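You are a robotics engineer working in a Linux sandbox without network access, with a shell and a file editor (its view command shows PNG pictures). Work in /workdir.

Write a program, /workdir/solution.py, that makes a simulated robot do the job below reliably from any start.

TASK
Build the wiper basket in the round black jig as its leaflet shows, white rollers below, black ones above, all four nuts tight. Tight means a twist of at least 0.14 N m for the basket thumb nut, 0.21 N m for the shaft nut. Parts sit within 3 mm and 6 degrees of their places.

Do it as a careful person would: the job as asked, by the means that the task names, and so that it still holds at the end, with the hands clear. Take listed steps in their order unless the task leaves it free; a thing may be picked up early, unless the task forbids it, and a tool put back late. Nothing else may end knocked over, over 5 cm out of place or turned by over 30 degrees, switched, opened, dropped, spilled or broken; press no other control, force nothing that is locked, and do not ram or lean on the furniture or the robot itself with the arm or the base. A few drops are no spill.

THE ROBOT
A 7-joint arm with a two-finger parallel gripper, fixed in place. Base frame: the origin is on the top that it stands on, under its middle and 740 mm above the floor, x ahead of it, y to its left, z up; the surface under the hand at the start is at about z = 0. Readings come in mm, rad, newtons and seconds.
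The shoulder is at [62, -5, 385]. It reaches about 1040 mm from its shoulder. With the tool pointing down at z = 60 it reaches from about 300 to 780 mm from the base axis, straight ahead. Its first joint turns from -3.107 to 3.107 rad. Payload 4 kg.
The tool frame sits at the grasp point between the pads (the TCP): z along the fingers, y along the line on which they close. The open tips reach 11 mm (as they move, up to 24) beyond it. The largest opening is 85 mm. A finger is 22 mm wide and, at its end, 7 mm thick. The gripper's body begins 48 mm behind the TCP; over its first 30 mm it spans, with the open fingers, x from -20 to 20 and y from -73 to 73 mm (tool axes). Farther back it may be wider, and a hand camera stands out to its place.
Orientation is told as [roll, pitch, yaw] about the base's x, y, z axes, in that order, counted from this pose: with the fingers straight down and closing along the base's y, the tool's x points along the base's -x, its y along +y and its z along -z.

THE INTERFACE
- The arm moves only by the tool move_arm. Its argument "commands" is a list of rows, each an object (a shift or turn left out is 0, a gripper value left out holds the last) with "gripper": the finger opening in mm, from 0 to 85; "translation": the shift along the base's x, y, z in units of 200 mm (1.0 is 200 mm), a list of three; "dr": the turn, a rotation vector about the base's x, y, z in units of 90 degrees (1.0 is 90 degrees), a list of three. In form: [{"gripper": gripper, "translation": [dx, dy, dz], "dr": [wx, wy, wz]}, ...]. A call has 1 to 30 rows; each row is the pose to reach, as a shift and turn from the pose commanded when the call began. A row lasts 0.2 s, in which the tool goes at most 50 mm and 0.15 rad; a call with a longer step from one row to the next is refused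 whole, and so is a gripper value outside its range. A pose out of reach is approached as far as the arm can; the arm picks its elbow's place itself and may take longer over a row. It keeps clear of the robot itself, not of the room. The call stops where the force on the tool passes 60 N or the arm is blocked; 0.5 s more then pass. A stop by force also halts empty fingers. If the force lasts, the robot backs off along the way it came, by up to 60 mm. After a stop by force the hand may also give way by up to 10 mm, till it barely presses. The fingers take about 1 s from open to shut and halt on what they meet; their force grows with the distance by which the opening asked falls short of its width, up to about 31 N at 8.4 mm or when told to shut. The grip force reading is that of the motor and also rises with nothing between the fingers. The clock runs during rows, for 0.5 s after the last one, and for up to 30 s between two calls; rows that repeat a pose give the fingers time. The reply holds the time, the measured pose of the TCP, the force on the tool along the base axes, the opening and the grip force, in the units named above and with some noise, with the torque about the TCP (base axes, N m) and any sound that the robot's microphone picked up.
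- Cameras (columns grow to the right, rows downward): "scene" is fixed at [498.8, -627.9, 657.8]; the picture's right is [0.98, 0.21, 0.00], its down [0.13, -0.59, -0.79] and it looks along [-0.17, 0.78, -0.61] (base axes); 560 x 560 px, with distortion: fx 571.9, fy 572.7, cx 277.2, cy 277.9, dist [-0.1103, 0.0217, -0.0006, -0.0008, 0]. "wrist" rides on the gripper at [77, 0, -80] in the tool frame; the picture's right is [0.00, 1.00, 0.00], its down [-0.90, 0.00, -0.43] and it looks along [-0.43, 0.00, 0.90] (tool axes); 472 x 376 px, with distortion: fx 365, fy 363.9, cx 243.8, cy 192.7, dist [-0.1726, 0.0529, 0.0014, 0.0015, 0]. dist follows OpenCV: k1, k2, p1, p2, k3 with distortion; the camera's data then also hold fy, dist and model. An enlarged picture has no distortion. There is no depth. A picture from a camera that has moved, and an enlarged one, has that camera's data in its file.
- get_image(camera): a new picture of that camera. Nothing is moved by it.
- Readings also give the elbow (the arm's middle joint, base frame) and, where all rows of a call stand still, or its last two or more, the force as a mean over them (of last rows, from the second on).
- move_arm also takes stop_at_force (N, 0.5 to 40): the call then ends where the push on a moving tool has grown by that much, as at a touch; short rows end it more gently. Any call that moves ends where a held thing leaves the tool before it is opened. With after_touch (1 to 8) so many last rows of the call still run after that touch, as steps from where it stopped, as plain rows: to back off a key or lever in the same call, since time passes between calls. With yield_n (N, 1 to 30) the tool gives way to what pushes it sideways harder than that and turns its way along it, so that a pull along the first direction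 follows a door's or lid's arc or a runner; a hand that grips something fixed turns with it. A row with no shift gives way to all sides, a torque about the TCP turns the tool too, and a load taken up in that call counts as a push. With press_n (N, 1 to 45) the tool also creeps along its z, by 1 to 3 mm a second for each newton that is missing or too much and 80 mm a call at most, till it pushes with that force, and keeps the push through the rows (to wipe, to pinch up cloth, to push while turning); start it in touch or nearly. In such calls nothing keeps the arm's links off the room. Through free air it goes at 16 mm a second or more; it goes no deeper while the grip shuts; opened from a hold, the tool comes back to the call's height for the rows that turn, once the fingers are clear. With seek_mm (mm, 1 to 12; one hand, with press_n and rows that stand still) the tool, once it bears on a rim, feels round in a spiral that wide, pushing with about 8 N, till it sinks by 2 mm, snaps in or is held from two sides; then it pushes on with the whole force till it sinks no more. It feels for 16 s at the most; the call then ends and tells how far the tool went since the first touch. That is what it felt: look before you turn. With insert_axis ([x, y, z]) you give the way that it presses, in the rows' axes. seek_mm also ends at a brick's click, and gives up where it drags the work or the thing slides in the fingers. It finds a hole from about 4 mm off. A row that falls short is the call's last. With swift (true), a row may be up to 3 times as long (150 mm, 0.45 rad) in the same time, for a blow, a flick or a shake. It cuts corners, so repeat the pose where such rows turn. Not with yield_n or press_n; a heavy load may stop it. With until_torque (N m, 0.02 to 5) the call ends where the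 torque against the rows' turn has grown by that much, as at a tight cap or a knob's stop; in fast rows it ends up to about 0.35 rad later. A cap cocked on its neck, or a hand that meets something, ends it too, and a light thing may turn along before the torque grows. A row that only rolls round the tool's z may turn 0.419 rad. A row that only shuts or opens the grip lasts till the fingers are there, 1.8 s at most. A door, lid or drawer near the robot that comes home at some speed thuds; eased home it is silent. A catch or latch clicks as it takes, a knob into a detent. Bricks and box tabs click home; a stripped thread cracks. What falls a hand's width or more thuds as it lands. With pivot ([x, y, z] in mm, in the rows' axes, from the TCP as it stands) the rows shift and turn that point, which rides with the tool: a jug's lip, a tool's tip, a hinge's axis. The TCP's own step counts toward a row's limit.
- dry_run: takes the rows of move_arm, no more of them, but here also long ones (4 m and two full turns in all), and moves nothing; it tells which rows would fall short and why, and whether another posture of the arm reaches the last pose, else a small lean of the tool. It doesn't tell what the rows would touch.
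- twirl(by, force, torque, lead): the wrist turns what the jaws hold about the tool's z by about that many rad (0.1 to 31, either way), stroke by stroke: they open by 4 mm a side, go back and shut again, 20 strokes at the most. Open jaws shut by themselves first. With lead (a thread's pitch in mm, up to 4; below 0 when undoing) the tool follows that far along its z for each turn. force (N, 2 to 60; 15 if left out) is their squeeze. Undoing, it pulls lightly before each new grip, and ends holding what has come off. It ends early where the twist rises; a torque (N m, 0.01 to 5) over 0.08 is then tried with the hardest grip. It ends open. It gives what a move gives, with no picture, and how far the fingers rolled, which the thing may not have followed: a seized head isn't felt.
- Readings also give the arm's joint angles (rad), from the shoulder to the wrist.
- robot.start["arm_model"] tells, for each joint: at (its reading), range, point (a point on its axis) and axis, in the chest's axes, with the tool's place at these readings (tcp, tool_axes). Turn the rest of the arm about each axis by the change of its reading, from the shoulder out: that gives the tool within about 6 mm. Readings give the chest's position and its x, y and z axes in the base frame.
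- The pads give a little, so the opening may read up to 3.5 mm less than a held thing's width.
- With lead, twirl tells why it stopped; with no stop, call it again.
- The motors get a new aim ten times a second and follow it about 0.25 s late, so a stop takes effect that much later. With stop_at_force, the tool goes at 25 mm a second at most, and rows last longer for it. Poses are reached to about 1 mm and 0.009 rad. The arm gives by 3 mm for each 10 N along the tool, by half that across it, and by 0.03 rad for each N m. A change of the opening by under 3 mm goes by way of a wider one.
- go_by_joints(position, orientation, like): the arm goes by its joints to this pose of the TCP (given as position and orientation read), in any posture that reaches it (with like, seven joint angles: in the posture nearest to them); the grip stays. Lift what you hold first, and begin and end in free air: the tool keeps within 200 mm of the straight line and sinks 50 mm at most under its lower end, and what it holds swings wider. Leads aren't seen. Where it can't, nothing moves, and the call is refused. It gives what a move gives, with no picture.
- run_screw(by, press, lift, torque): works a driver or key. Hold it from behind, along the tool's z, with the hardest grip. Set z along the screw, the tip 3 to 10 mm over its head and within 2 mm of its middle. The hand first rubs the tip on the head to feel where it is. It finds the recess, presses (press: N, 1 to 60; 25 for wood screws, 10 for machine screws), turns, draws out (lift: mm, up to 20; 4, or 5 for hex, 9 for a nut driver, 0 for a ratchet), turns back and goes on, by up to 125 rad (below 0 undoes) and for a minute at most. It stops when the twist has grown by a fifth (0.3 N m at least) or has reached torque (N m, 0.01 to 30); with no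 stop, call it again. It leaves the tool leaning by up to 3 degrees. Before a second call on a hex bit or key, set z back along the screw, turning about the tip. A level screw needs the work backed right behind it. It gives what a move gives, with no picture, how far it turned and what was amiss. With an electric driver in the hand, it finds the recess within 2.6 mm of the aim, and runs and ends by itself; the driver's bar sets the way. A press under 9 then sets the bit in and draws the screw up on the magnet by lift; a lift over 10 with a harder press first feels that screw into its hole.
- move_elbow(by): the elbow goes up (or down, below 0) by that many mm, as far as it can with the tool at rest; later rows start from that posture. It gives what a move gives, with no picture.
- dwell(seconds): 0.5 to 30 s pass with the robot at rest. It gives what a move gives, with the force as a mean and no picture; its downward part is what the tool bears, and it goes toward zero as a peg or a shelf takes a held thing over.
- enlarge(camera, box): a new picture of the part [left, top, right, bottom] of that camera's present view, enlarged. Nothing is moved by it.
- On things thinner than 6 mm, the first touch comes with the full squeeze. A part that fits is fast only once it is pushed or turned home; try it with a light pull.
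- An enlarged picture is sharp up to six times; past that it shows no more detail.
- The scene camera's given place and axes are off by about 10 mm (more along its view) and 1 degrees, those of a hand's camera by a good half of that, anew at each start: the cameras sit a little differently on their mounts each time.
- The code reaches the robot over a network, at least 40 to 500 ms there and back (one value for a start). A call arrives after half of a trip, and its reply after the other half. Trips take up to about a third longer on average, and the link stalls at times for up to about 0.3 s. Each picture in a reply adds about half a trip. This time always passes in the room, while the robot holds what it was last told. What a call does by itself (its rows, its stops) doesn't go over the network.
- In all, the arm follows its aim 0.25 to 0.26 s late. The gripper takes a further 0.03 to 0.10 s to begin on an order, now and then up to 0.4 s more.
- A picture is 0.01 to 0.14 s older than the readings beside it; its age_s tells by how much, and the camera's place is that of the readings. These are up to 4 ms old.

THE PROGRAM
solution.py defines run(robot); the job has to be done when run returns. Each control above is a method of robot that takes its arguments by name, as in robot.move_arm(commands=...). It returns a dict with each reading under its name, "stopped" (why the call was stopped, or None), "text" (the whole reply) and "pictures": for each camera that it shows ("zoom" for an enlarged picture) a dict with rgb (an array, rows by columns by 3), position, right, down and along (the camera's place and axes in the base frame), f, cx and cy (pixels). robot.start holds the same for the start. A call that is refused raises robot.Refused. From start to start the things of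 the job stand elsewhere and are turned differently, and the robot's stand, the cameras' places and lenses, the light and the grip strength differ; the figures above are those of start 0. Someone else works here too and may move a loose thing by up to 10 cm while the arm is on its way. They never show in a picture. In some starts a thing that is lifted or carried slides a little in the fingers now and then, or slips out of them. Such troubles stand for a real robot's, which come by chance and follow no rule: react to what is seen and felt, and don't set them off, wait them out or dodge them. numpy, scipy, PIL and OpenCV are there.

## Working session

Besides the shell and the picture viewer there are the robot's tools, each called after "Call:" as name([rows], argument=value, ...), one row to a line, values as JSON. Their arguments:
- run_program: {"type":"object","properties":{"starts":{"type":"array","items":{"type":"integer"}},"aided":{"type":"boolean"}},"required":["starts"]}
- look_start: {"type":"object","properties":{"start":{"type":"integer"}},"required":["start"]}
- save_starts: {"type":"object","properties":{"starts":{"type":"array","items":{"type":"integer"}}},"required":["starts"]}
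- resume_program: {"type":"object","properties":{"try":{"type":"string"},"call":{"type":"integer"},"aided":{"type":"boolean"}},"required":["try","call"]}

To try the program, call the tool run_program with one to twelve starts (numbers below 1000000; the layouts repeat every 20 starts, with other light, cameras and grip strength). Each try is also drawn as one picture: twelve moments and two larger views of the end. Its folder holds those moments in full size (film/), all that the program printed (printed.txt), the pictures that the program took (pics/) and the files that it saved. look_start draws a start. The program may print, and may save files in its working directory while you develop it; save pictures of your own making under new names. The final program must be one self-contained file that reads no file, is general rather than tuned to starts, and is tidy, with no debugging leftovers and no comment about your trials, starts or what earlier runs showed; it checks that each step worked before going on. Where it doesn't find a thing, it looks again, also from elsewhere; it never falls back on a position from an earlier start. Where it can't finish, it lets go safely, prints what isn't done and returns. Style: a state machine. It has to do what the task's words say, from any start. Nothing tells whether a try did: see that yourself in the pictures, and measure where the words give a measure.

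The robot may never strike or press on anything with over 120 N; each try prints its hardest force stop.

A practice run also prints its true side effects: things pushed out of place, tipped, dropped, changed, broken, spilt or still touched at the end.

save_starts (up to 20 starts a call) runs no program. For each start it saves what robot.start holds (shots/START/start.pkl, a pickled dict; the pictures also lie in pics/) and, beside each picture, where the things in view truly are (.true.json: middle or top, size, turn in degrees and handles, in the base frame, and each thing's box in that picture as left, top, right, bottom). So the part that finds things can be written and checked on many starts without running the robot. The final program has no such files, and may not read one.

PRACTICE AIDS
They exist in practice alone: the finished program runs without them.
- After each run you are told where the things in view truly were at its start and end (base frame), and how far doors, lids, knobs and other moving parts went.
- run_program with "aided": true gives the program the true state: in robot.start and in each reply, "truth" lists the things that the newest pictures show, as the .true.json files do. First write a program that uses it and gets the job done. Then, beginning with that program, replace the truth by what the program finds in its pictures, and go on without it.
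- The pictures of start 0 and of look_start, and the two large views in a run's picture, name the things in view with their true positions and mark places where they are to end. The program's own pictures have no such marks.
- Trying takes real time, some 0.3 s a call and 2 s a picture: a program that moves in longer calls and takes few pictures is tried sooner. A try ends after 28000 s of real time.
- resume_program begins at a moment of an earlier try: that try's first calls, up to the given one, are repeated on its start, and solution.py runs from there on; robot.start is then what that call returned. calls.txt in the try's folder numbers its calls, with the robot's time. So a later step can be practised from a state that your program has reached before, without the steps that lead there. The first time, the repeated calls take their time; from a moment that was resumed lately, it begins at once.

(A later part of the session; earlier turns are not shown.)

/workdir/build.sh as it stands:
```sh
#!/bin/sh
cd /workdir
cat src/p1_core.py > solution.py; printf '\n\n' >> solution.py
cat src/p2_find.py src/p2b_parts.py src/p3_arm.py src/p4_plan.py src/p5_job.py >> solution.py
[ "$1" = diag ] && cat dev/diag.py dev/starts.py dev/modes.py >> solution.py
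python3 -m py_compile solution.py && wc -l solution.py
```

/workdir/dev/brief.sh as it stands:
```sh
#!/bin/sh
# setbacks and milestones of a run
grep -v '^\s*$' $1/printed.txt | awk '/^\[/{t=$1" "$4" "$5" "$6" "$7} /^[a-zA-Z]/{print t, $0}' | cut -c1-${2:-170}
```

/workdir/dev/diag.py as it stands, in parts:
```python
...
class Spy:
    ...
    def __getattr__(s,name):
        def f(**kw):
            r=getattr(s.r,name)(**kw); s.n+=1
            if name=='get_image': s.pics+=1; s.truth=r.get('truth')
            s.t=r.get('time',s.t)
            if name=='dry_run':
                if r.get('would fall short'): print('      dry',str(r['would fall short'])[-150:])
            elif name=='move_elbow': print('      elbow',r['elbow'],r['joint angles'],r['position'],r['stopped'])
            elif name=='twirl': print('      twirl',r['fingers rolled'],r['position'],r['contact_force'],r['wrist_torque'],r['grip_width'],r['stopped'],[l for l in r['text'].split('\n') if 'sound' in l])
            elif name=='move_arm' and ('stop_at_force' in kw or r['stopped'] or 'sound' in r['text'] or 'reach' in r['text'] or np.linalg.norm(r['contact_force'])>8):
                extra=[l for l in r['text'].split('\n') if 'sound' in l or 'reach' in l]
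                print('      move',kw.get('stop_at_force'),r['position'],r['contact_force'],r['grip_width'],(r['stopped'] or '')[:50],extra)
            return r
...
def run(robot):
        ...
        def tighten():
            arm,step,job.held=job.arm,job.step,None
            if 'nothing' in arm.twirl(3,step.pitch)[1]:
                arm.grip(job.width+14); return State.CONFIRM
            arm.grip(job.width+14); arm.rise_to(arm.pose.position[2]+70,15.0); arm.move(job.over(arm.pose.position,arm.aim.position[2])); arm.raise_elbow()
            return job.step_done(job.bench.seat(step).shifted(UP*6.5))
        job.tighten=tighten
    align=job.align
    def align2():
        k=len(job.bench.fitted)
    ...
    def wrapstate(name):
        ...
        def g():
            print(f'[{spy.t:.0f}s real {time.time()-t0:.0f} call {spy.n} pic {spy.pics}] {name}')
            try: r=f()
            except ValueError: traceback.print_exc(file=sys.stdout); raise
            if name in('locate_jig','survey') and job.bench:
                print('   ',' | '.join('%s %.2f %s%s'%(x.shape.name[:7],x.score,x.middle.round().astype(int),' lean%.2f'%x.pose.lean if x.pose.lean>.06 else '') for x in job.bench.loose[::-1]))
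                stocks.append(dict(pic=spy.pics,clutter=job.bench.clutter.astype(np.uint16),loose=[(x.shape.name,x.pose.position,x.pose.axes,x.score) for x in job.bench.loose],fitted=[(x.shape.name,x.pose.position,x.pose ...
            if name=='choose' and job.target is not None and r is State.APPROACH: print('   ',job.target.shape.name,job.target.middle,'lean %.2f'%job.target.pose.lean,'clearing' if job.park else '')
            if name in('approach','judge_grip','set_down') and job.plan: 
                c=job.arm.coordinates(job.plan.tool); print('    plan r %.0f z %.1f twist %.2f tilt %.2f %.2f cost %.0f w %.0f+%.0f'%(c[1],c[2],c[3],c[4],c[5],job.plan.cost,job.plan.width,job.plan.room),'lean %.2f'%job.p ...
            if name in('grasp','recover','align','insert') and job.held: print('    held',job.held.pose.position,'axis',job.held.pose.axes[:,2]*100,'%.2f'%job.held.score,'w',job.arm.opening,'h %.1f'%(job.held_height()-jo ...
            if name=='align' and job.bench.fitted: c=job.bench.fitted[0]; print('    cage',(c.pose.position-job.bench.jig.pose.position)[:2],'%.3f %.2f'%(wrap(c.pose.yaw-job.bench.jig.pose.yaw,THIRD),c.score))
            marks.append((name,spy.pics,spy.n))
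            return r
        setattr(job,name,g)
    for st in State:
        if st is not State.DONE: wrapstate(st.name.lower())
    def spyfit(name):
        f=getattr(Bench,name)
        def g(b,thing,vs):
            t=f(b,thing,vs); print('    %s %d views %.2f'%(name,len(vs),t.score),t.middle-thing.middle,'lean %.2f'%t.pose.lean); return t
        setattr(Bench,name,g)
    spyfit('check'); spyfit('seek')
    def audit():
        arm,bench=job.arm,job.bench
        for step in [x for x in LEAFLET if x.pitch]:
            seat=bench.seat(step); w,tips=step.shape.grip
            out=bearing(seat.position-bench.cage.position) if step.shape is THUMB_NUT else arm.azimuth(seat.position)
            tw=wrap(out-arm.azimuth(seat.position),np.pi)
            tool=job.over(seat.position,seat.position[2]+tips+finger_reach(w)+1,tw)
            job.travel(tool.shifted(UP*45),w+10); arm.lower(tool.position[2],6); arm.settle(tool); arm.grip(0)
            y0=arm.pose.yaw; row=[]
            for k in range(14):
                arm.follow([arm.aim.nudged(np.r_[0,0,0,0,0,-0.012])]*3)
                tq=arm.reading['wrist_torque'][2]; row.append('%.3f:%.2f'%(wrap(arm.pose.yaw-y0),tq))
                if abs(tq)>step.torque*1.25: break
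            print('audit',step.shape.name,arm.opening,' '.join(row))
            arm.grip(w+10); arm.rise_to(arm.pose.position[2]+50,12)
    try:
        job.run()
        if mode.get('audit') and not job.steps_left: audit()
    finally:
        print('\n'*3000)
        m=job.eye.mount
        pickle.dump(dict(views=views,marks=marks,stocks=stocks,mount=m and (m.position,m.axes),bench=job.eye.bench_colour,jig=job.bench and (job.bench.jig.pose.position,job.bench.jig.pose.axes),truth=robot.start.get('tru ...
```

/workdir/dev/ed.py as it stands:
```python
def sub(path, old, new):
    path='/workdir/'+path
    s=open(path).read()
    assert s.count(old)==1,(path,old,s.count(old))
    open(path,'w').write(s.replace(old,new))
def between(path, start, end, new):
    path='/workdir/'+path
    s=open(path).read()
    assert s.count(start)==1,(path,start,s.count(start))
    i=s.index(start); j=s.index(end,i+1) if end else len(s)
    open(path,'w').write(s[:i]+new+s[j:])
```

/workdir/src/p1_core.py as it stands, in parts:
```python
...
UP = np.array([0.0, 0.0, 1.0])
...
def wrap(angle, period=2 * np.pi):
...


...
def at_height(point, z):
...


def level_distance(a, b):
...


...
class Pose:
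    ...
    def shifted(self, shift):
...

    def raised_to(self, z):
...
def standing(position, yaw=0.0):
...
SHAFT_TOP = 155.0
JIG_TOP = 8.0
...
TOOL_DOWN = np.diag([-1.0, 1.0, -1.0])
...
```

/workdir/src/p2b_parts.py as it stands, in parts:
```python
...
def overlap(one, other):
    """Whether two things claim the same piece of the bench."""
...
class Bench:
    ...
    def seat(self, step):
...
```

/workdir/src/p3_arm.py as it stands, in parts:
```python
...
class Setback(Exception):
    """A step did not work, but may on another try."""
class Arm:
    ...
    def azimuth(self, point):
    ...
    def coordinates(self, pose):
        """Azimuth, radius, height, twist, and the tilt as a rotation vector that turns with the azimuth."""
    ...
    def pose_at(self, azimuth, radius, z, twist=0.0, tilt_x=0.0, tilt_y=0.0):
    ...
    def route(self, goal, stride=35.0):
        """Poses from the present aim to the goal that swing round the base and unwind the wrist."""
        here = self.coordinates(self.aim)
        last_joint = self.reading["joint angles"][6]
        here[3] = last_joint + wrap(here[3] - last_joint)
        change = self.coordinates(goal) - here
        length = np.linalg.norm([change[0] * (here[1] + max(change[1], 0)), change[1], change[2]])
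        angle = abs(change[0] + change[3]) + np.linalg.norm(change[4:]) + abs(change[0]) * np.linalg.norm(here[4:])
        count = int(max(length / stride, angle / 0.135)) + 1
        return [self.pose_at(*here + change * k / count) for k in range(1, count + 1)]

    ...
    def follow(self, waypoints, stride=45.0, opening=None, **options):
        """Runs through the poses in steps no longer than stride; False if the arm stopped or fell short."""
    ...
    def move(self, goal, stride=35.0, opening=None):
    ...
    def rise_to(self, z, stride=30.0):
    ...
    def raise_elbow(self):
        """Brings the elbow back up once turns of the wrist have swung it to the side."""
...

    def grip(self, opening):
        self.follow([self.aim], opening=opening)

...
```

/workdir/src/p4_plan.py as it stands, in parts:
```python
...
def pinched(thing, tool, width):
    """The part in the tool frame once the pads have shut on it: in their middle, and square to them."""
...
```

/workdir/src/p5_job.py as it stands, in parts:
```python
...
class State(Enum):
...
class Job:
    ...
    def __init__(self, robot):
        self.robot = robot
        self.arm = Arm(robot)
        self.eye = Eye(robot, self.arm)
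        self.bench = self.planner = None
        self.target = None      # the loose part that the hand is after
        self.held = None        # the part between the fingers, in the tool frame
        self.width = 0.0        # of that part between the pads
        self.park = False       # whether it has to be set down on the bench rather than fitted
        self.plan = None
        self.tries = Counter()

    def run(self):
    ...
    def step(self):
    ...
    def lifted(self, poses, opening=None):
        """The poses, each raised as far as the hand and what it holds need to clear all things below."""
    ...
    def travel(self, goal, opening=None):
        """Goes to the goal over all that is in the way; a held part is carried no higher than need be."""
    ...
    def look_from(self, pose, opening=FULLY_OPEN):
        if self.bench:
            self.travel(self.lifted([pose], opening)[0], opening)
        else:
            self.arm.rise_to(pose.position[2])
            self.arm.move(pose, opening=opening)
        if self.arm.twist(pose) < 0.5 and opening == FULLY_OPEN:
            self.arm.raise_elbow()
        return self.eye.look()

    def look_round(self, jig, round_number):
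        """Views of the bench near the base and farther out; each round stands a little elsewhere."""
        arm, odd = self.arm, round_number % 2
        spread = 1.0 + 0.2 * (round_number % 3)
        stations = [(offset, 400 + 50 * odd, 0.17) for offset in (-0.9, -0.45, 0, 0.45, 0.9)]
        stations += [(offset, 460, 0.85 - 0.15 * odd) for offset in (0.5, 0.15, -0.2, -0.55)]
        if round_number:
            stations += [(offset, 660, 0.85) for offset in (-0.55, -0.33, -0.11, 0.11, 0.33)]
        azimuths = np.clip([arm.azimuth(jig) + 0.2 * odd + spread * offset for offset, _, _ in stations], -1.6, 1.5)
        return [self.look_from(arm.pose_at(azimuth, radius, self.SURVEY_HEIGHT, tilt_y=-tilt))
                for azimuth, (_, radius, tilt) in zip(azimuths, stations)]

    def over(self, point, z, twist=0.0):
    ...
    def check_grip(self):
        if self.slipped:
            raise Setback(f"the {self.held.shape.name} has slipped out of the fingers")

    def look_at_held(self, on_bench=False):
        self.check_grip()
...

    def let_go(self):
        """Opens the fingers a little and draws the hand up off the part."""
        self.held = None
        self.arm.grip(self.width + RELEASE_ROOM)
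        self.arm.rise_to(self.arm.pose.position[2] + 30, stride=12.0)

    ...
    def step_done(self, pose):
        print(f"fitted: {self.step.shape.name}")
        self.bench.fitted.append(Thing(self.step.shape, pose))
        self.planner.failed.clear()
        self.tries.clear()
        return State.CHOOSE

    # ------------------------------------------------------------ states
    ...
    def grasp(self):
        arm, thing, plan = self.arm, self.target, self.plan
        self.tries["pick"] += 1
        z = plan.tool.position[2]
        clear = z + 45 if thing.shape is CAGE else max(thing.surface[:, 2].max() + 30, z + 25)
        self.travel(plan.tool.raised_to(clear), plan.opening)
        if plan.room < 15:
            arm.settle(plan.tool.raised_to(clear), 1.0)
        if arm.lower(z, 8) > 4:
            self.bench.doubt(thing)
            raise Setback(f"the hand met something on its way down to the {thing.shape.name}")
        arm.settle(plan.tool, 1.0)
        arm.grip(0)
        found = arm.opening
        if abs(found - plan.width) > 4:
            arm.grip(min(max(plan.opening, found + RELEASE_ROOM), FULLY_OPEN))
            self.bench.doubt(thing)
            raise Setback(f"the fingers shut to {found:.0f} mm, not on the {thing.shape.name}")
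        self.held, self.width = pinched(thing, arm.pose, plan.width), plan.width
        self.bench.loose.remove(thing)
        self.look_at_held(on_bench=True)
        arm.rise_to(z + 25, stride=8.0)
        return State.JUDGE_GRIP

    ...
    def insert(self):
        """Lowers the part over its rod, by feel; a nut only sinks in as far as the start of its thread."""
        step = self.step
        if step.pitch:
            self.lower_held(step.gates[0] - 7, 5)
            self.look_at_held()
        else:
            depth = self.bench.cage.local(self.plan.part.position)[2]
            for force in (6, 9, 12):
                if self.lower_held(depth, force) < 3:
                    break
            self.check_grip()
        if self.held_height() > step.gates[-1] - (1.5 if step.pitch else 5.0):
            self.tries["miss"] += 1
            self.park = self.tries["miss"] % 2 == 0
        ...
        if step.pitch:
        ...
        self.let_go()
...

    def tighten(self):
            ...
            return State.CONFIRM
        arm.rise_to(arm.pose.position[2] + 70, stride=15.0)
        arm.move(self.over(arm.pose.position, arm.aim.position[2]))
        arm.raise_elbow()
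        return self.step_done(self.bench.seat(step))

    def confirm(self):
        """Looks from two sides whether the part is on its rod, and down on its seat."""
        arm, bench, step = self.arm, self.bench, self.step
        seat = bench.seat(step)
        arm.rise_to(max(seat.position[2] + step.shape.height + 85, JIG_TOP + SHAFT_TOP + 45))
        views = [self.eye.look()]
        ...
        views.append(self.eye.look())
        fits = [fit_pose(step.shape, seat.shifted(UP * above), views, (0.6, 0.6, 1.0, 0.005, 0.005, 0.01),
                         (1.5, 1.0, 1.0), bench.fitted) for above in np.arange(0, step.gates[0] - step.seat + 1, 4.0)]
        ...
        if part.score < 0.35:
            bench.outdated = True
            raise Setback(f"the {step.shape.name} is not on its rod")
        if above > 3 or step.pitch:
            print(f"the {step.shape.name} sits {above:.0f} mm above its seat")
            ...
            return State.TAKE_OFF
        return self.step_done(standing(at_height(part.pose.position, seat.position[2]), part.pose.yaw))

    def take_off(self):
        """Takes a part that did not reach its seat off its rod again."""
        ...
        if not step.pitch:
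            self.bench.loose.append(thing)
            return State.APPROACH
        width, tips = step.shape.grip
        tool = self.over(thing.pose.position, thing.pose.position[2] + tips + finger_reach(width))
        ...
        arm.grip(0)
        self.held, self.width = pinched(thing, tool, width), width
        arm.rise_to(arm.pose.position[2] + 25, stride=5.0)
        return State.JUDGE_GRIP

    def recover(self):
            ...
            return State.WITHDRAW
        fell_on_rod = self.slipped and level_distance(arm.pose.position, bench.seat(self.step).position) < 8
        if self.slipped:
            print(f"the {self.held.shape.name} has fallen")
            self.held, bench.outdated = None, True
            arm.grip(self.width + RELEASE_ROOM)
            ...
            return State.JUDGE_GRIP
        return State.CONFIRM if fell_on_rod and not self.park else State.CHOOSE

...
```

```bash
cd /workdir && cat > /tmp/e2.py <<'EOF'
exec(open('/workdir/dev/ed.py').read())
sub('src/p3_arm.py','''        here = self.coordinates(self.aim)
        last_joint = self.reading["joint angles"][6]
        here[3] = last_joint + wrap(here[3] - last_joint)
''','''        here, last_joint = self.coordinates(self.aim), self.reading["joint angles"][6]
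        if abs(here[3]) > self.MOST_TWIST + 0.1:
            here[3] = last_joint + wrap(here[3] - last_joint)
''')
sub('src/p3_arm.py','''    def grip(self, opening):
''','''    def unflip(self, azimuth):
        """A wrist that was straightened may bend back the other way round; it is turned over high above the bench."""
        roll, bend = self.reading["joint angles"][4:6]
        if abs(roll) > np.pi / 2 and bend < 0:
            self.follow([self.aim.raised_to(max(self.aim.position[2], 350))], 30.0)
            pose = self.pose_at(azimuth, 480, 400, tilt_y=-0.6)
            self.reading = self.robot.go_by_joints(
                position=pose.position.tolist(), like=[azimuth, 0.1, 0.0, 2.0, 0.0, 0.5, 0.0],
                orientation=Rotation.from_matrix(pose.axes @ TOOL_DOWN).as_euler("xyz").tolist())
            self.aim = self.pose

    def grip(self, opening):
''')
sub('src/p5_job.py','''        if self.bench:
            self.travel(self.lifted([pose], opening)[0], opening)
''','''        self.arm.unflip(self.arm.azimuth(self.bench.jig.pose.position if self.bench else pose.position))
        if self.bench:
            self.travel(self.lifted([pose], opening)[0], opening)
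''')
sub('src/p5_job.py','(offset, 660, 0.85)','(offset, 660, 0.7)')
sub('src/p5_job.py','''        self.plan = None
        self.tries = Counter()
''','''        self.on_rod = False     # whether a part may have been left on the present step's rod
        self.plan = None
        self.tries = Counter()
''')
sub('src/p5_job.py','''        self.planner.failed.clear()
        self.tries.clear()
        return State.CHOOSE
''','''        self.planner.failed.clear()
        self.tries.clear()
        self.on_rod = False
''')
sub('src/p5_job.py','''    def let_go(self):
''','''    def take_hold(self, thing, tool, width):
        self.held, self.width, self.on_rod = pinched(thing, tool, width), width, False

    def let_go(self):
''')
sub('src/p5_job.py','''        self.held, self.width = pinched(thing, arm.pose, plan.width), plan.width
''','''        self.take_hold(thing, arm.pose, plan.width)
''')
sub('src/p5_job.py','''        self.held, self.width = pinched(thing, tool, width), width
''','''        self.take_hold(thing, tool, width)
''')
sub('src/p5_job.py','''        if step.pitch:
            return State.TIGHTEN
        self.let_go()
''','''        self.on_rod = True
        if step.pitch:
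            return State.TIGHTEN
        self.let_go()
''')
sub('src/p5_job.py','''        arm.rise_to(arm.pose.position[2] + 70, stride=15.0)
        arm.move(self.over(arm.pose.position, arm.aim.position[2]))
        arm.raise_elbow()
        return self.step_done(self.bench.seat(step))
''','''        self.step_done(self.bench.seat(step))
        arm.rise_to(arm.pose.position[2] + 70, stride=15.0)
        arm.move(self.over(arm.pose.position, arm.aim.position[2]))
        arm.raise_elbow()
        return State.CHOOSE
''')
between('src/p5_job.py','        arm.rise_to(max(seat.position[2] + step.shape.height + 85','        fits = [','''        z, twist = max(seat.position[2] + step.shape.height + 85, JIG_TOP + SHAFT_TOP + 45), arm.coordinates(arm.aim)[3]
        arm.rise_to(z)
        views = [self.look_from(self.over(seat.position, z, np.clip(twist, -2, 2))),
                 self.look_from(self.over(seat.position, z + 10, -0.9 if abs(twist + 0.9) > 1.0 else 0.9))]
        arm.raise_elbow()
''')
sub('src/p5_job.py','''            bench.outdated = True
            raise Setback(f"the {step.shape.name} is not on its rod")
''','''            self.on_rod, bench.outdated = False, True
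            raise Setback(f"the {step.shape.name} is not on its rod")
''')
sub('src/p5_job.py','''        return self.step_done(standing(at_height(part.pose.position, seat.position[2]), part.pose.yaw))
''','''        self.step_done(standing(at_height(part.pose.position, seat.position[2]), part.pose.yaw))
        return State.CHOOSE
''')
sub('src/p5_job.py','''            self.bench.loose.append(thing)
            return State.APPROACH
''','''            self.bench.loose = [other for other in self.bench.loose if not overlap(other, thing)] + [thing]
            return State.APPROACH
''')
sub('src/p5_job.py','''        fell_on_rod = self.slipped and level_distance(arm.pose.position, bench.seat(self.step).position) < 8
        if self.slipped:
            print(f"the {self.held.shape.name} has fallen")
''','''        if self.slipped:
            print(f"the {self.held.shape.name} has fallen")
            self.on_rod = level_distance((arm.pose @ self.held.pose).position, bench.seat(self.step).position) < 12
''')
sub('src/p5_job.py','State.CONFIRM if fell_on_rod and not self.park else State.CHOOSE','State.CONFIRM if self.on_rod else State.CHOOSE')
sub('dev/diag.py','''            arm.grip(job.width+14); arm.rise_to(arm.pose.position[2]+70,15.0); arm.move(job.over(arm.pose.position,arm.aim.position[2])); arm.raise_elbow()
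            return job.step_done(job.bench.seat(step).shifted(UP*6.5))
''','''            job.step_done(job.bench.seat(step).shifted(UP*6.5))
            arm.grip(job.width+14); arm.rise_to(arm.pose.position[2]+70,15.0); arm.move(job.over(arm.pose.position,arm.aim.position[2])); arm.raise_elbow()
            return State.CHOOSE
''')
sub('dev/diag.py',"elif name=='move_elbow': print('      elbow',","elif name in('move_elbow','go_by_joints'): print('      '+name,")
sub('dev/diag.py',"pic {spy.pics}] {name}')","pic {spy.pics}] {name}', job.arm.reading['joint angles'] if abs(job.arm.reading['joint angles'][4])>1.3 else '')")
sub('dev/diag.py',"    spyfit('check'); spyfit('seek')\n","""    spyfit('check'); spyfit('seek')
    global fit_pose
    fp=fit_pose; seen=[]
    def fp2(*a):
        t=fp(*a)
        if sys._getframe(1).f_code.co_name=='confirm' or sys._getframe(2).f_code.co_name=='confirm': seen.append('%.2f'%t.score)
        return t
    fit_pose=fp2
    cf=job.confirm
    def cf2():
        seen.clear()
        try: return cf()
        finally: print('    fits',' '.join(seen[:6]),'max of rest',max(seen[1:],default=''))
    job.confirm=cf2
""")
EOF
python3 /tmp/e2.py && ./build.sh diag && sed -n '/def tighten/,/def withdraw/p' src/p5_job.py
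```

```text
1843 solution.py
    def tighten(self):
        """Runs the nut down; it is tight if the wrist feels the torque after the whole length of the thread."""
        arm, step, self.held = self.arm, self.step, None
        run, ending = 0.0, ""
        for _ in range(7):
            further, ending = arm.twirl(31, step.pitch, step.torque)
            run += further
            if "torque asked for" in ending or "on nothing" in ending:
                break
        arm.grip(self.width + RELEASE_ROOM + 4)
        if "torque asked for" not in ending or run < step.gates[0] - step.seat - 5.5:
            print(f"the {step.shape.name} is not tight after {run:.1f} mm of thread")
            return State.CONFIRM
        self.step_done(self.bench.seat(step))
        arm.rise_to(arm.pose.position[2] + 70, stride=15.0)
        arm.move(self.over(arm.pose.position, arm.aim.position[2]))
        arm.raise_elbow()
        return State.CHOOSE

    def confirm(self):
        """Looks from two sides whether the part is on its rod, and down on its seat."""
        arm, bench, step = self.arm, self.bench, self.step
        seat = bench.seat(step)
        z, twist = max(seat.position[2] + step.shape.height + 85, JIG_TOP + SHAFT_TOP + 45), arm.coordinates(arm.aim)[3]
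        arm.rise_to(z)
        views = [self.look_from(self.over(seat.position, z, np.clip(twist, -2, 2))),
                 self.look_from(self.over(seat.position, z + 10, -0.9 if abs(twist + 0.9) > 1.0 else 0.9))]
        arm.raise_elbow()
        fits = [fit_pose(step.shape, seat.shifted(UP * above), views, (0.6, 0.6, 1.0, 0.005, 0.005, 0.01),
                         (1.5, 1.0, 1.0), bench.fitted) for above in np.arange(0, step.gates[0] - step.seat + 1, 4.0)]
        part = max(fits, key=lambda thing: thing.score + 0.1 * (thing is fits[0]))
        above = part.pose.position[2] - seat.position[2]
        if part.score < 0.35:
            self.on_rod, bench.outdated = False, True
            raise Setback(f"the {step.shape.name} is not on its rod")
        if above > 3 or step.pitch:
            print(f"the {step.shape.name} sits {above:.0f} mm above its seat")
            self.target = part
            return State.TAKE_OFF
        self.step_done(standing(at_height(part.pose.position, seat.position[2]), part.pose.yaw))
        return State.CHOOSE

    def take_off(self):
        """Takes a part that did not reach its seat off its rod again."""
        arm, step, thing = self.arm, self.step, self.target
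        self.tries["miss"] += 1
        self.park = bool(step.pitch)
        if not step.pitch:
            self.bench.loose = [other for other in self.bench.loose if not overlap(other, thing)] + [thing]
            return State.APPROACH
        width, tips = step.shape.grip
        tool = self.over(thing.pose.position, thing.pose.position[2] + tips + finger_reach(width))
        self.travel(tool.shifted(UP * 30), width + RELEASE_ROOM)
        arm.lower(tool.position[2], 6)
        arm.settle(tool)
        for _ in range(5):
            if arm.twirl(-31, step.pitch)[1]:
                break
        arm.grip(0)
        self.take_hold(thing, tool, width)
        arm.rise_to(arm.pose.position[2] + 25, stride=5.0)
        return State.JUDGE_GRIP

    def recover(self):
        """Draws the hand straight up and goes on from what it holds."""
        arm, bench = self.arm, self.bench
        if bench is None:
            return State.LOCATE_JIG
        if not self.steps_left:
            return State.WITHDRAW
        if self.slipped:
            print(f"the {self.held.shape.name} has fallen")
            self.on_rod = level_distance((arm.pose @ self.held.pose).position, bench.seat(self.step).position) < 12
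            self.held, bench.outdated = None, True
            arm.grip(self.width + RELEASE_ROOM)
        elif self.plan:
            self.planner.failed.append(self.plan.tool)
        self.plan = None
        arm.follow(self.lifted([arm.aim]), 12.0)
        arm.raise_elbow()
        if self.held:
            self.look_at_held()
            return State.JUDGE_GRIP
        return State.CONFIRM if self.on_rod else State.CHOOSE

    def give_up(self):
        """Puts down what is still held: on a free spot, or else on whatever is below it."""
        if self.held and not self.slipped:
            try:
                self.set_down()
            except (Setback, self.robot.Refused, ValueError):
                self.arm.lower(self.arm.pose.position[2] - (self.arm.pose.apply(self.held.surface))[:, 2].min(), 3)
        if self.held:
            self.let_go()
        return State.WITHDRAW

    def withdraw(self):
```

```bash
cd /workdir && cat > dev/modes.py <<'EOF'
DEFAULT=dict(quick=True)
MODES={12:dict(drops={13:(110,0.5)}),17:dict(drops={13:(45,1.0)}),6:dict(drops={9:(70,0.3)})}
EOF
./build.sh diag
```

```text
1843 solution.py
```

Call:
run_program(starts=[13,12,17,6], aided=true)

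```text
start 13: the program ran to its end; ended at 832 s after 476 calls; force stops 0; side effects: none; picture: runs/020_start13/film.png
truly, at the start (base frame, mm): rod cage middle [852.0, 343.0, 77.0], turned -103.0 degrees; steel spider middle [486.0, 407.0, 9.0], turned -118.0 degrees; steel spider middle [757.0, 218.0, 9.0], turned 47.0 degrees; white wiper roller middle [526.0, -94.0, 25.0], turned -145.0 degrees; white wiper roller middle [338.0, 252.0, 25.0], turned -150.0 degrees; white wiper roller middle [523.0, 135.0, 12.0], turned 166.0 degrees; black wiper roller middle [420.0, 128.0, 25.0], turned 45.0 degrees; black wiper roller middle [451.0, 95.0, 25.0], turned 26.0 degrees; black wiper roller middle [615.0, 346.0, 25.0], turned 64.0 degrees; spacer tube middle [433.0, -112.0, 19.0], turned 70.0 degrees; spreader dish middle [589.0, 71.0, 7.0], turned -156.0 degrees; basket thumb nut middle [292.0, 100.0, 8.0], turned 49.0 degrees; basket thumb nut middle [666.0, 299.0, 8.0], turned -169.0 degrees; basket thumb nut middle [340.0, 11.0, 8.0], turned -104.0 degrees; shaft nut middle [324.0, 320.0, 13.0], turned 85.0 degrees; lint-free wipe carton middle [562.0, -279.0, 40.0], turned -141.0 degrees
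truly, at the end (base frame, mm): rod cage middle [553.0, 225.0, 85.0], turned -136.0 degrees; steel spider middle [553.0, 225.0, 73.0], turned -136.0 degrees; steel spider middle [534.0, 231.0, 129.0], turned 104.0 degrees; white wiper roller middle [499.0, 222.0, 38.0], turned -139.0 degrees; white wiper roller middle [558.0, 280.0, 38.0], turned -168.0 degrees; white wiper roller middle [579.0, 200.0, 38.0], turned -147.0 degrees; black wiper roller middle [558.0, 280.0, 94.0], turned 118.0 degrees; black wiper roller middle [499.0, 222.0, 94.0], turned 90.0 degrees; black wiper roller middle [578.0, 199.0, 94.0], turned 18.0 degrees; spreader dish middle [545.0, 234.0, 144.0], turned -132.0 degrees; basket thumb nut middle [558.0, 280.0, 140.0], turned -72.0 degrees; basket thumb nut middle [578.0, 200.0, 140.0], turned -53.0 degrees; basket thumb nut middle [498.0, 222.0, 140.0], turned 71.0 degrees; shaft nut middle [545.0, 234.0, 173.0], turned -107.0 degrees; wiper basket leaflet middle [777.0, 1.0, 133.0], turned -135.0 degrees; roller peg stand middle [470.0, 4.0, 11.0], turned -135.0 degrees

start 12: the program ran to its end; ended at 1554 s after 671 calls; force stops 0; side effects: none; picture: runs/020_start12/film.png
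truly, at the start (base frame, mm): rod cage middle [718.0, 364.0, 77.0], turned -105.0 degrees; steel spider middle [535.0, 326.0, 9.0], turned -134.0 degrees; steel spider middle [689.0, 156.0, 9.0], turned -121.0 degrees; white wiper roller middle [446.0, 283.0, 12.0], turned 31.0 degrees; white wiper roller middle [503.0, -84.0, 25.0], turned -124.0 degrees; white wiper roller middle [472.0, -2.0, 33.0], turned -96.0 degrees; black wiper roller middle [324.0, 78.0, 25.0], turned 121.0 degrees; black wiper roller middle [496.0, 196.0, 33.0], turned 176.0 degrees; black wiper roller middle [591.0, 120.0, 25.0], turned -111.0 degrees; spacer tube middle [367.0, -189.0, 19.0], turned -120.0 degrees; spreader dish middle [511.0, 89.0, 7.0], turned 118.0 degrees; basket thumb nut middle [617.0, 228.0, 8.0], turned -171.0 degrees; basket thumb nut middle [274.0, 158.0, 8.0], turned 60.0 degrees; basket thumb nut middle [622.0, 51.0, 8.0], turned 107.0 degrees; shaft nut middle [280.0, -13.0, 13.0], turned 61.0 degrees
truly, at the end (base frame, mm): rod cage middle [517.0, 190.0, 85.0], turned -135.0 degrees; steel spider middle [516.0, 189.0, 129.0], turned -135.0 degrees; steel spider middle [516.0, 189.0, 73.0], turned -135.0 degrees; white wiper roller middle [461.0, 186.0, 38.0], turned 64.0 degrees; white wiper roller middle [521.0, 244.0, 38.0], turned -19.0 degrees; white wiper roller middle [542.0, 165.0, 38.0], turned -76.0 degrees; black wiper roller middle [462.0, 186.0, 94.0], turned 162.0 degrees; black wiper roller middle [521.0, 244.0, 94.0], turned -165.0 degrees; black wiper roller middle [542.0, 163.0, 94.0], turned -106.0 degrees; spreader dish middle [508.0, 198.0, 144.0], turned -124.0 degrees; basket thumb nut middle [542.0, 164.0, 140.0], turned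 -55.0 degrees; basket thumb nut middle [462.0, 186.0, 140.0], turned -140.0 degrees; basket thumb nut middle [521.0, 244.0, 140.0], turned -106.0 degrees; shaft nut middle [508.0, 198.0, 173.0], turned -105.0 degrees; wiper basket leaflet middle [712.0, -62.0, 133.0], turned -134.0 degrees; roller peg stand middle [435.0, -32.0, 11.0], turned -135.0 degrees

start 17: the program ran to its end; ended at 854 s after 471 calls; force stops 0; side effects: none; picture: runs/020_start17/film.png
truly, at the start (base frame, mm): rod cage middle [890.0, 310.0, 77.0], turned -63.0 degrees; steel spider middle [762.0, 386.0, 9.0], turned -157.0 degrees; steel spider middle [766.0, 202.0, 9.0], turned -143.0 degrees; white wiper roller middle [328.0, 132.0, 25.0], turned 35.0 degrees; white wiper roller middle [680.0, 300.0, 25.0], turned 22.0 degrees; white wiper roller middle [609.0, 205.0, 33.0], turned 33.0 degrees; black wiper roller middle [615.0, 353.0, 25.0], turned -92.0 degrees; black wiper roller middle [413.0, 167.0, 25.0], turned -145.0 degrees; black wiper roller middle [482.0, 228.0, 25.0], turned -81.0 degrees; spacer tube middle [500.0, 166.0, 19.0], turned 140.0 degrees; spreader dish middle [653.0, 73.0, 7.0], turned -132.0 degrees; basket thumb nut middle [621.0, 134.0, 8.0], turned -147.0 degrees; basket thumb nut middle [464.0, 93.0, 8.0], turned 157.0 degrees; basket thumb nut middle [441.0, -108.0, 8.0], turned 146.0 degrees; shaft nut middle [439.0, -33.0, 13.0], turned 51.0 degrees; spare seal tin middle [559.0, -177.0, 11.0], turned -121.0 degrees
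truly, at the end (base frame, mm): rod cage middle [618.0, 245.0, 85.0], turned -16.0 degrees; steel spider middle [622.0, 225.0, 129.0], turned -136.0 degrees; steel spider middle [622.0, 225.0, 73.0], turned -136.0 degrees; white wiper roller middle [568.0, 222.0, 38.0], turned 75.0 degrees; white wiper roller middle [648.0, 199.0, 38.0], turned -20.0 degrees; white wiper roller middle [627.0, 280.0, 38.0], turned 40.0 degrees; black wiper roller middle [648.0, 200.0, 94.0], turned -178.0 degrees; black wiper roller middle [568.0, 222.0, 94.0], turned -142.0 degrees; black wiper roller middle [628.0, 280.0, 94.0], turned -65.0 degrees; spreader dish middle [614.0, 234.0, 144.0], turned -104.0 degrees; basket thumb nut middle [648.0, 199.0, 140.0], turned -43.0 degrees; basket thumb nut middle [627.0, 280.0, 140.0], turned 44.0 degrees; basket thumb nut middle [568.0, 222.0, 140.0], turned -52.0 degrees; shaft nut middle [615.0, 234.0, 173.0], turned -149.0 degrees; roller peg stand middle [541.0, 4.0, 11.0], turned -135.0 degrees; wiper basket leaflet middle [828.0, -26.0, 133.0], turned -132.0 degrees

start 6: the program ran to its end; ended at 1066 s after 562 calls; force stops 0; side effects: none; picture: runs/020_start6/film.png
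truly, at the start (base frame, mm): rod cage middle [693.0, -391.0, 77.0], turned -57.0 degrees; steel spider middle [643.0, -198.0, 9.0], turned 49.0 degrees; steel spider middle [494.0, -336.0, 9.0], turned 68.0 degrees; white wiper roller middle [151.0, -527.0, 25.0], turned -3.0 degrees; white wiper roller middle [347.0, -195.0, 25.0], turned 0.0 degrees; white wiper roller middle [413.0, -165.0, 12.0], turned -9.0 degrees; black wiper roller middle [262.0, -245.0, 25.0], turned -52.0 degrees; black wiper roller middle [334.0, -449.0, 25.0], turned -118.0 degrees; black wiper roller middle [183.0, -466.0, 25.0], turned 47.0 degrees; spacer tube middle [131.0, -232.0, 19.0], turned -52.0 degrees; spreader dish middle [325.0, -349.0, 7.0], turned 126.0 degrees; basket thumb nut middle [269.0, -193.0, 8.0], turned -39.0 degrees; basket thumb nut middle [434.0, -80.0, 8.0], turned -72.0 degrees; basket thumb nut middle [49.0, -227.0, 8.0], turned 38.0 degrees; shaft nut middle [248.0, -464.0, 13.0], turned 151.0 degrees; wiper basket leaflet middle [400.0, -599.0, 133.0], turned 180.0 degrees
truly, at the end (base frame, mm): rod cage middle [411.0, -264.0, 85.0], turned -60.0 degrees; steel spider middle [401.0, -282.0, 129.0], turned 180.0 degrees; steel spider middle [391.0, -264.0, 73.0], turned 60.0 degrees; white wiper roller middle [401.0, -318.0, 38.0], turned 142.0 degrees; white wiper roller middle [443.0, -246.0, 38.0], turned -81.0 degrees; white wiper roller middle [360.0, -246.0, 38.0], turned 65.0 degrees; black wiper roller middle [443.0, -247.0, 94.0], turned -13.0 degrees; black wiper roller middle [360.0, -246.0, 94.0], turned 136.0 degrees; black wiper roller middle [401.0, -318.0, 94.0], turned 74.0 degrees; spacer tube middle [401.0, -270.0, 101.0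], turned -29.0 degrees; spreader dish middle [401.0, -270.0, 144.0], turned -134.0 degrees; basket thumb nut middle [442.0, -246.0, 140.0], turned -124.0 degrees; basket thumb nut middle [359.0, -246.0, 140.0], turned 99.0 degrees; basket thumb nut middle [400.0, -318.0, 140.0], turned -97.0 degrees; shaft nut middle [401.0, -270.0, 173.0], turned -95.0 degrees; wiper basket leaflet middle [400.0, -599.0, 133.0], turned 180.0 degrees
```

```bash
cd /workdir; for d in runs/020_*; do echo == $d; dev/brief.sh $d | grep -v 'fitted:'; grep -h 'go_by_joints' $d/printed.txt; grep -h '^    fits' $d/printed.txt | awk '{printf "%s/%s ",$2,$NF}'; echo; done
```

```text
== runs/020_start12
 mode 12 {'quick': True, 'drops': {13: (110, 0.5)}}
[161s call 63 pic 20] set_down: the arm did not get there (stopped in row 25: the held thing left the tool; the commanded pose is now the measured one)
[168s call 65 pic 20] the white roller has fallen
[548s call 224 pic 60] grasp: the fingers shut to 0 mm, not on the spider
[882s call 376 pic 94] align: the arm did not get there (stopped in row 15: the held thing left the tool; the commanded pose is now the measured one)
[888s call 377 pic 94] the black roller has fallen
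[1318s call 562 pic 133] align: dropped on purpose
[1328s call 565 pic 133] the spreader dish has fallen
[1551s call 670 pic 157] The basket is built and all four nuts are tight.
0.75/0.73 0.93/0.93 0.91/0.90 0.89/0.89 0.74/0.62 0.84/0.57 0.84/0.55 0.83/0.83 0.86/0.84 0.75/0.70 0.81/0.81 
== runs/020_start13
 mode 13 {'quick': True}
[324s call 185 pic 42] grasp: the fingers shut to 0 mm, not on the spacer tube
[830s call 475 pic 102] The basket is built and all four nuts are tight.
0.67/0.67 0.88/0.81 0.88/0.88 0.88/0.86 0.65/0.54 0.90/0.60 0.80/0.42 0.79/0.47 0.83/0.62 0.72/0.53 0.81/0.32 
== runs/020_start17
 mode 17 {'quick': True, 'drops': {13: (45, 1.0)}}
[699s call 395 pic 83] align: dropped on purpose
[708s call 398 pic 83] the spreader dish has fallen
[852s call 470 pic 104] The basket is built and all four nuts are tight.
0.71/0.69 0.89/0.89 0.89/0.90 0.90/0.87 0.74/0.55 0.90/0.59 0.79/0.38 0.81/0.43 0.93/0.75 0.78/0.57 0.79/0.67 
== runs/020_start6
 mode 6 {'quick': True, 'drops': {9: (70, 0.3)}}
[118s call 57 pic 18] align: the arm did not get there (stopped in row 7: the held thing left the tool; the commanded pose is now the measured one)
[120s call 58 pic 18] the rod cage has fallen
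[581s call 321 pic 77] align: dropped on purpose
[589s call 324 pic 77] the spider has fallen
[720s call 390 pic 96] judge_grip: the thumb nut has slipped out of the fingers
[720s call 390 pic 96] the thumb nut has fallen
[1064s call 561 pic 135] The basket is built and all four nuts are tight.
0.77/0.74 0.89/0.88 0.91/0.91 0.94/0.94 0.85/0.75 0.84/0.56 0.90/0.69 0.91/0.54 0.84/0.59 0.88/0.79 0.88/0.37 
```

```bash
cd /workdir && grep -h '^\[.*\] [a-z_]* \[' runs/020_*/printed.txt | cut -c1-140 | head -30; cat > dev/modes.py <<'EOF'
DEFAULT=dict(quick=True)
MODES={5:dict(quick=False,audit=True),9:dict(quick=False,audit=True)}
EOF
./build.sh diag
```

```text
[1018s real 1403 call 424 pic 109] choose [1.171, 1.03, 0.253, 2.248, 1.442, 0.511, -0.138]
[1018s real 1403 call 424 pic 109] approach [1.171, 1.03, 0.253, 2.248, 1.442, 0.511, -0.138]
1843 solution.py
```

Call:
run_program(starts=[5,9], aided=true)

```text
start 5: the program ran to its end; ended at 1461 s after 455 calls; force stops 0; side effects: none; picture: runs/021_start5/film.png
truly, at the start (base frame, mm): rod cage middle [850.0, 253.0, 77.0], turned 76.0 degrees; steel spider middle [540.0, 422.0, 9.0], turned -18.0 degrees; steel spider middle [660.0, 251.0, 9.0], turned -136.0 degrees; white wiper roller middle [327.0, -115.0, 25.0], turned 43.0 degrees; white wiper roller middle [518.0, 74.0, 25.0], turned -45.0 degrees; white wiper roller middle [579.0, -86.0, 25.0], turned 56.0 degrees; black wiper roller middle [448.0, 38.0, 25.0], turned -72.0 degrees; black wiper roller middle [547.0, -3.0, 25.0], turned 155.0 degrees; black wiper roller middle [394.0, 244.0, 25.0], turned 144.0 degrees; spacer tube middle [453.0, 274.0, 19.0], turned -150.0 degrees; spreader dish middle [613.0,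 22.0, 7.0], turned -139.0 degrees; basket thumb nut middle [430.0, 207.0, 8.0], turned -174.0 degrees; basket thumb nut middle [679.0, 74.0, 8.0], turned 119.0 degrees; basket thumb nut middle [468.0, 132.0, 8.0], turned -129.0 degrees; shaft nut middle [318.0, -5.0, 13.0], turned -64.0 degrees; roller peg stand middle [470.0, -67.0, 11.0], turned -135.0 degrees
truly, at the end (base frame, mm): rod cage middle [533.0, 160.0, 85.0], turned 104.0 degrees; steel spider middle [548.0, 174.0, 129.0], turned -16.0 degrees; steel spider middle [553.0, 154.0, 73.0], turned -136.0 degrees; white wiper roller middle [499.0, 151.0, 38.0], turned 67.0 degrees; white wiper roller middle [578.0, 128.0, 38.0], turned 68.0 degrees; white wiper roller middle [558.0, 209.0, 38.0], turned -58.0 degrees; black wiper roller middle [578.0, 128.0, 94.0], turned -70.0 degrees; black wiper roller middle [558.0, 209.0, 94.0], turned -174.0 degrees; black wiper roller middle [498.0, 152.0, 94.0], turned 117.0 degrees; spacer tube middle [545.0, 163.0, 101.0], turned -171.0 degrees; spreader dish middle [545.0, 163.0, 144.0], turned -140.0 degrees; basket thumb nut middle [578.0, 128.0, 134.0], turned 40.0 degrees; basket thumb nut middle [498.0, 151.0, 134.0], turned 29.0 degrees; basket thumb nut middle [558.0, 209.0, 134.0], turned -18.0 degrees; shaft nut middle [544.0, 163.0, 164.0], turned -75.0 degrees; roller peg stand middle [470.0, -67.0, 11.0], turned -135.0 degrees

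start 9: the program ran to its end; ended at 1746 s after 574 calls; force stops 0; side effects: none; picture: runs/021_start9/film.png
truly, at the start (base frame, mm): rod cage middle [754.0, 285.0, 77.0], turned -150.0 degrees; steel spider middle [585.0, 428.0, 9.0], turned -64.0 degrees; steel spider middle [454.0, 354.0, 9.0], turned 147.0 degrees; white wiper roller middle [293.0, -2.0, 25.0], turned 146.0 degrees; white wiper roller middle [299.0, -121.0, 25.0], turned -49.0 degrees; white wiper roller middle [545.0, 233.0, 25.0], turned -35.0 degrees; black wiper roller middle [487.0, 204.0, 33.0], turned 148.0 degrees; black wiper roller middle [227.0, 209.0, 25.0], turned -36.0 degrees; black wiper roller middle [470.0, 111.0, 34.0], turned -130.0 degrees; spacer tube middle [287.0, 229.0, 19.0], turned 147.0 degrees; spreader dish middle [580.0, 51.0, 7.0], turned -135.0 degrees; basket thumb nut middle [317.0, 70.0, 8.0], turned 104.0 degrees; basket thumb nut middle [571.0, 193.0, 8.0], turned 101.0 degrees; basket thumb nut middle [351.0, 246.0, 8.0], turned -118.0 degrees; shaft nut middle [398.0, 49.0, 13.0], turned 55.0 degrees; lint-free wipe carton middle [491.0, -350.0, 40.0], turned -141.0 degrees
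truly, at the end (base frame, mm): rod cage middle [482.0, 154.0, 85.0], turned -136.0 degrees; steel spider middle [477.0, 174.0, 129.0], turned -17.0 degrees; steel spider middle [462.0, 160.0, 73.0], turned 104.0 degrees; white wiper roller middle [487.0, 209.0, 38.0], turned 163.0 degrees; white wiper roller middle [427.0, 151.0, 38.0], turned 21.0 degrees; white wiper roller middle [507.0, 128.0, 38.0], turned -63.0 degrees; black wiper roller middle [488.0, 209.0, 94.0], turned 167.0 degrees; black wiper roller middle [428.0, 151.0, 94.0], turned -60.0 degrees; black wiper roller middle [508.0, 128.0, 94.0], turned -161.0 degrees; spreader dish middle [474.0, 163.0, 144.0], turned 148.0 degrees; basket thumb nut middle [427.0, 151.0, 134.0], turned 72.0 degrees; basket thumb nut middle [507.0, 128.0, 134.0], turned 35.0 degrees; basket thumb nut middle [487.0, 209.0, 134.0], turned 96.0 degrees; shaft nut middle [474.0, 163.0, 164.0], turned -50.0 degrees; roller peg stand middle [400.0, -67.0, 11.0], turned -135.0 degrees; wiper basket leaflet middle [696.0, -82.0, 133.0], turned -134.0 degrees
```

```bash
cd /workdir; for d in runs/021_*; do echo == $d; dev/brief.sh $d 400 | grep -v 'fitted:'; grep -h 'go_by_joints\|twirl' $d/printed.txt | cut -c1-260; done
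```

```text
== runs/021_start5
 mode 5 {'quick': False, 'audit': True}
[1389s call 408 pic 88] The basket is built and all four nuts are tight.
[1389s call 408 pic 88] audit thumb nut 23.9 -0.005:0.26
[1389s call 408 pic 88] audit thumb nut 24.1 -0.005:0.14 -0.018:0.16 -0.028:0.21 -0.038:0.20 -0.047:0.29
[1389s call 408 pic 88] audit thumb nut 23.4 -0.006:0.17 -0.016:0.23 -0.027:0.25 -0.037:0.24 -0.048:0.24 -0.060:0.32
[1389s call 408 pic 88] audit shaft nut 28.0 -0.003:0.20 -0.012:0.29 -0.021:0.32 -0.031:0.43
      twirl 15.01 [578.3, 128.2, 158.4] [0.1, -0.2, 1.4] [0.0, 0.01, 0.0] 35.7 None []
      twirl 15.708 [577.8, 127.9, 155.0] [0.1, -0.6, -0.5] [0.01, -0.01, 0.0] 36.3 None []
      twirl 6.51 [578.4, 128.2, 153.8] [0.2, -1.5, 0.1] [0.03, 0.0, -0.02] 35.1 the twist at the wrist rose to the torque asked for []
      twirl 16.93 [557.2, 209.8, 158.8] [0.0, 0.8, -0.3] [0.0, 0.04, -0.02] 35.5 None []
      twirl 15.708 [557.1, 209.8, 155.9] [0.3, -0.1, 0.4] [0.0, -0.01, -0.02] 35.5 None []
      twirl 4.712 [558.5, 208.7, 155.8] [1.2, 1.2, -0.3] [0.04, -0.01, -0.01] 35.5 the twist at the wrist rose to the torque asked for []
      twirl 16.232 [497.4, 150.1, 157.4] [-0.2, -0.4, -0.4] [-0.01, -0.02, 0.0] 35.1 None []
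      twirl 15.708 [497.0, 150.9, 154.1] [0.8, -0.1, 0.0] [0.0, -0.01, -0.03] 35.1 None []
      twirl 5.445 [498.1, 152.8, 153.3] [-0.9, 1.3, -0.8] [0.01, 0.01, -0.01] 35.1 the twist at the wrist rose to the torque asked for []
      twirl 16.057 [544.8, 163.4, 194.1] [-0.1, -0.8, 0.1] [0.01, -0.04, 0.0] 41.3 None []
      twirl 12.566 [544.1, 163.2, 191.9] [0.3, -0.2, 0.3] [-0.01, 0.02, -0.02] 41.3 None []
      twirl 9.442 [544.3, 163.1, 189.8] [-0.5, -0.2, 0.2] [-0.02, 0.04, 0.01] 41.3 the twist at the wrist rose to the torque asked for []
== runs/021_start9
 mode 9 {'quick': False, 'audit': True}
[829s call 343 pic 76] insert: the thumb nut stopped 10 mm above its seat
[1063s call 377 pic 83] insert: the thumb nut stopped 10 mm above its seat
[1103s call 404 pic 89] insert: the thumb nut stopped 10 mm above its seat
[1608s call 490 pic 105] The basket is built and all four nuts are tight.
[1608s call 490 pic 105] audit thumb nut 23.9 -0.007:0.17 -0.019:0.13 -0.033:0.15 -0.045:0.18 -0.054:0.14 -0.071:0.12 -0.080:0.11 -0.094:0.12 -0.108:0.16 -0.118:0.09 -0.132:0.12 -0.143:0.13 -0.157:0.11 -0.166:0.09
[1608s call 490 pic 105] audit thumb nut 24.0 -0.012:0.15 -0.021:0.09 -0.037:0.14 -0.049:0.10 -0.057:0.12 -0.075:0.11 -0.082:0.11 -0.096:0.12 -0.109:0.10 -0.118:0.13 -0.134:0.08 -0.141:0.11 -0.155:0.11 -0.164:0.13
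[1608s call 490 pic 105] audit thumb nut 23.6 -0.007:0.16 -0.021:0.13 -0.033:0.12 -0.045:0.10 -0.056:0.10 -0.073:0.09 -0.082:0.10 -0.098:0.06 -0.110:0.10 -0.117:0.09 -0.129:0.06 -0.145:0.09 -0.157:0.05 -0.166:-0.01
[1608s call 490 pic 105] audit shaft nut 27.9 -0.004:0.07 -0.018:0.16 -0.030:0.21 -0.044:0.20 -0.051:0.19 -0.065:0.21 -0.077:0.23 -0.091:0.15 -0.103:0.19 -0.119:0.17 -0.126:0.18 -0.140:0.17 -0.156:0.10 -0.161:0.17
      twirl 15.184 [507.8, 128.7, 156.6] [0.1, 0.4, -0.2] [-0.03, -0.01, -0.02] 35.4 None []
      twirl 15.708 [507.6, 128.6, 152.2] [-0.3, -0.1, 0.2] [0.01, 0.0, 0.01] 35.4 None []
      twirl 6.51 [507.7, 128.3, 150.9] [-0.3, -0.2, -0.1] [0.0, 0.03, 0.04] 35.4 the twist at the wrist rose to the torque asked for []
      twirl 13.788 [486.9, 209.7, 155.3] [-0.6, 0.0, -0.2] [0.01, 0.01, -0.01] 35.1 None []
      twirl 15.708 [487.0, 210.2, 152.0] [-0.5, 0.5, -0.1] [0.01, -0.02, 0.04] 35.0 None []
      twirl 7.854 [488.1, 209.4, 151.2] [-1.2, 0.4, 0.4] [0.01, -0.01, 0.03] 35.7 the twist at the wrist rose to the torque asked for []
      twirl 15.708 [427.0, 151.2, 158.0] [-0.3, 0.0, -0.2] [0.01, 0.02, -0.02] 36.7 None []
      twirl 15.708 [427.0, 151.0, 155.4] [-0.2, -0.1, 0.1] [0.0, 0.0, 0.01] 35.8 None []
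      twirl 5.62 [427.4, 151.7, 153.9] [-0.2, 0.6, 0.4] [0.02, 0.0, 0.0] 35.8 the twist at the wrist rose to the torque asked for []
      twirl 16.232 [474.3, 162.4, 193.9] [0.2, 0.6, -0.1] [-0.01, 0.01, 0.01] 41.4 None []
      twirl 15.708 [473.8, 162.0, 191.3] [-0.1, 0.5, 0.3] [0.0, -0.01, -0.01] 41.4 None []
      twirl 8.57 [473.3, 162.4, 191.0] [-0.4, 0.9, -0.3] [-0.01, 0.01, -0.01] 41.4 the twist at the wrist rose to the torque asked for []
```

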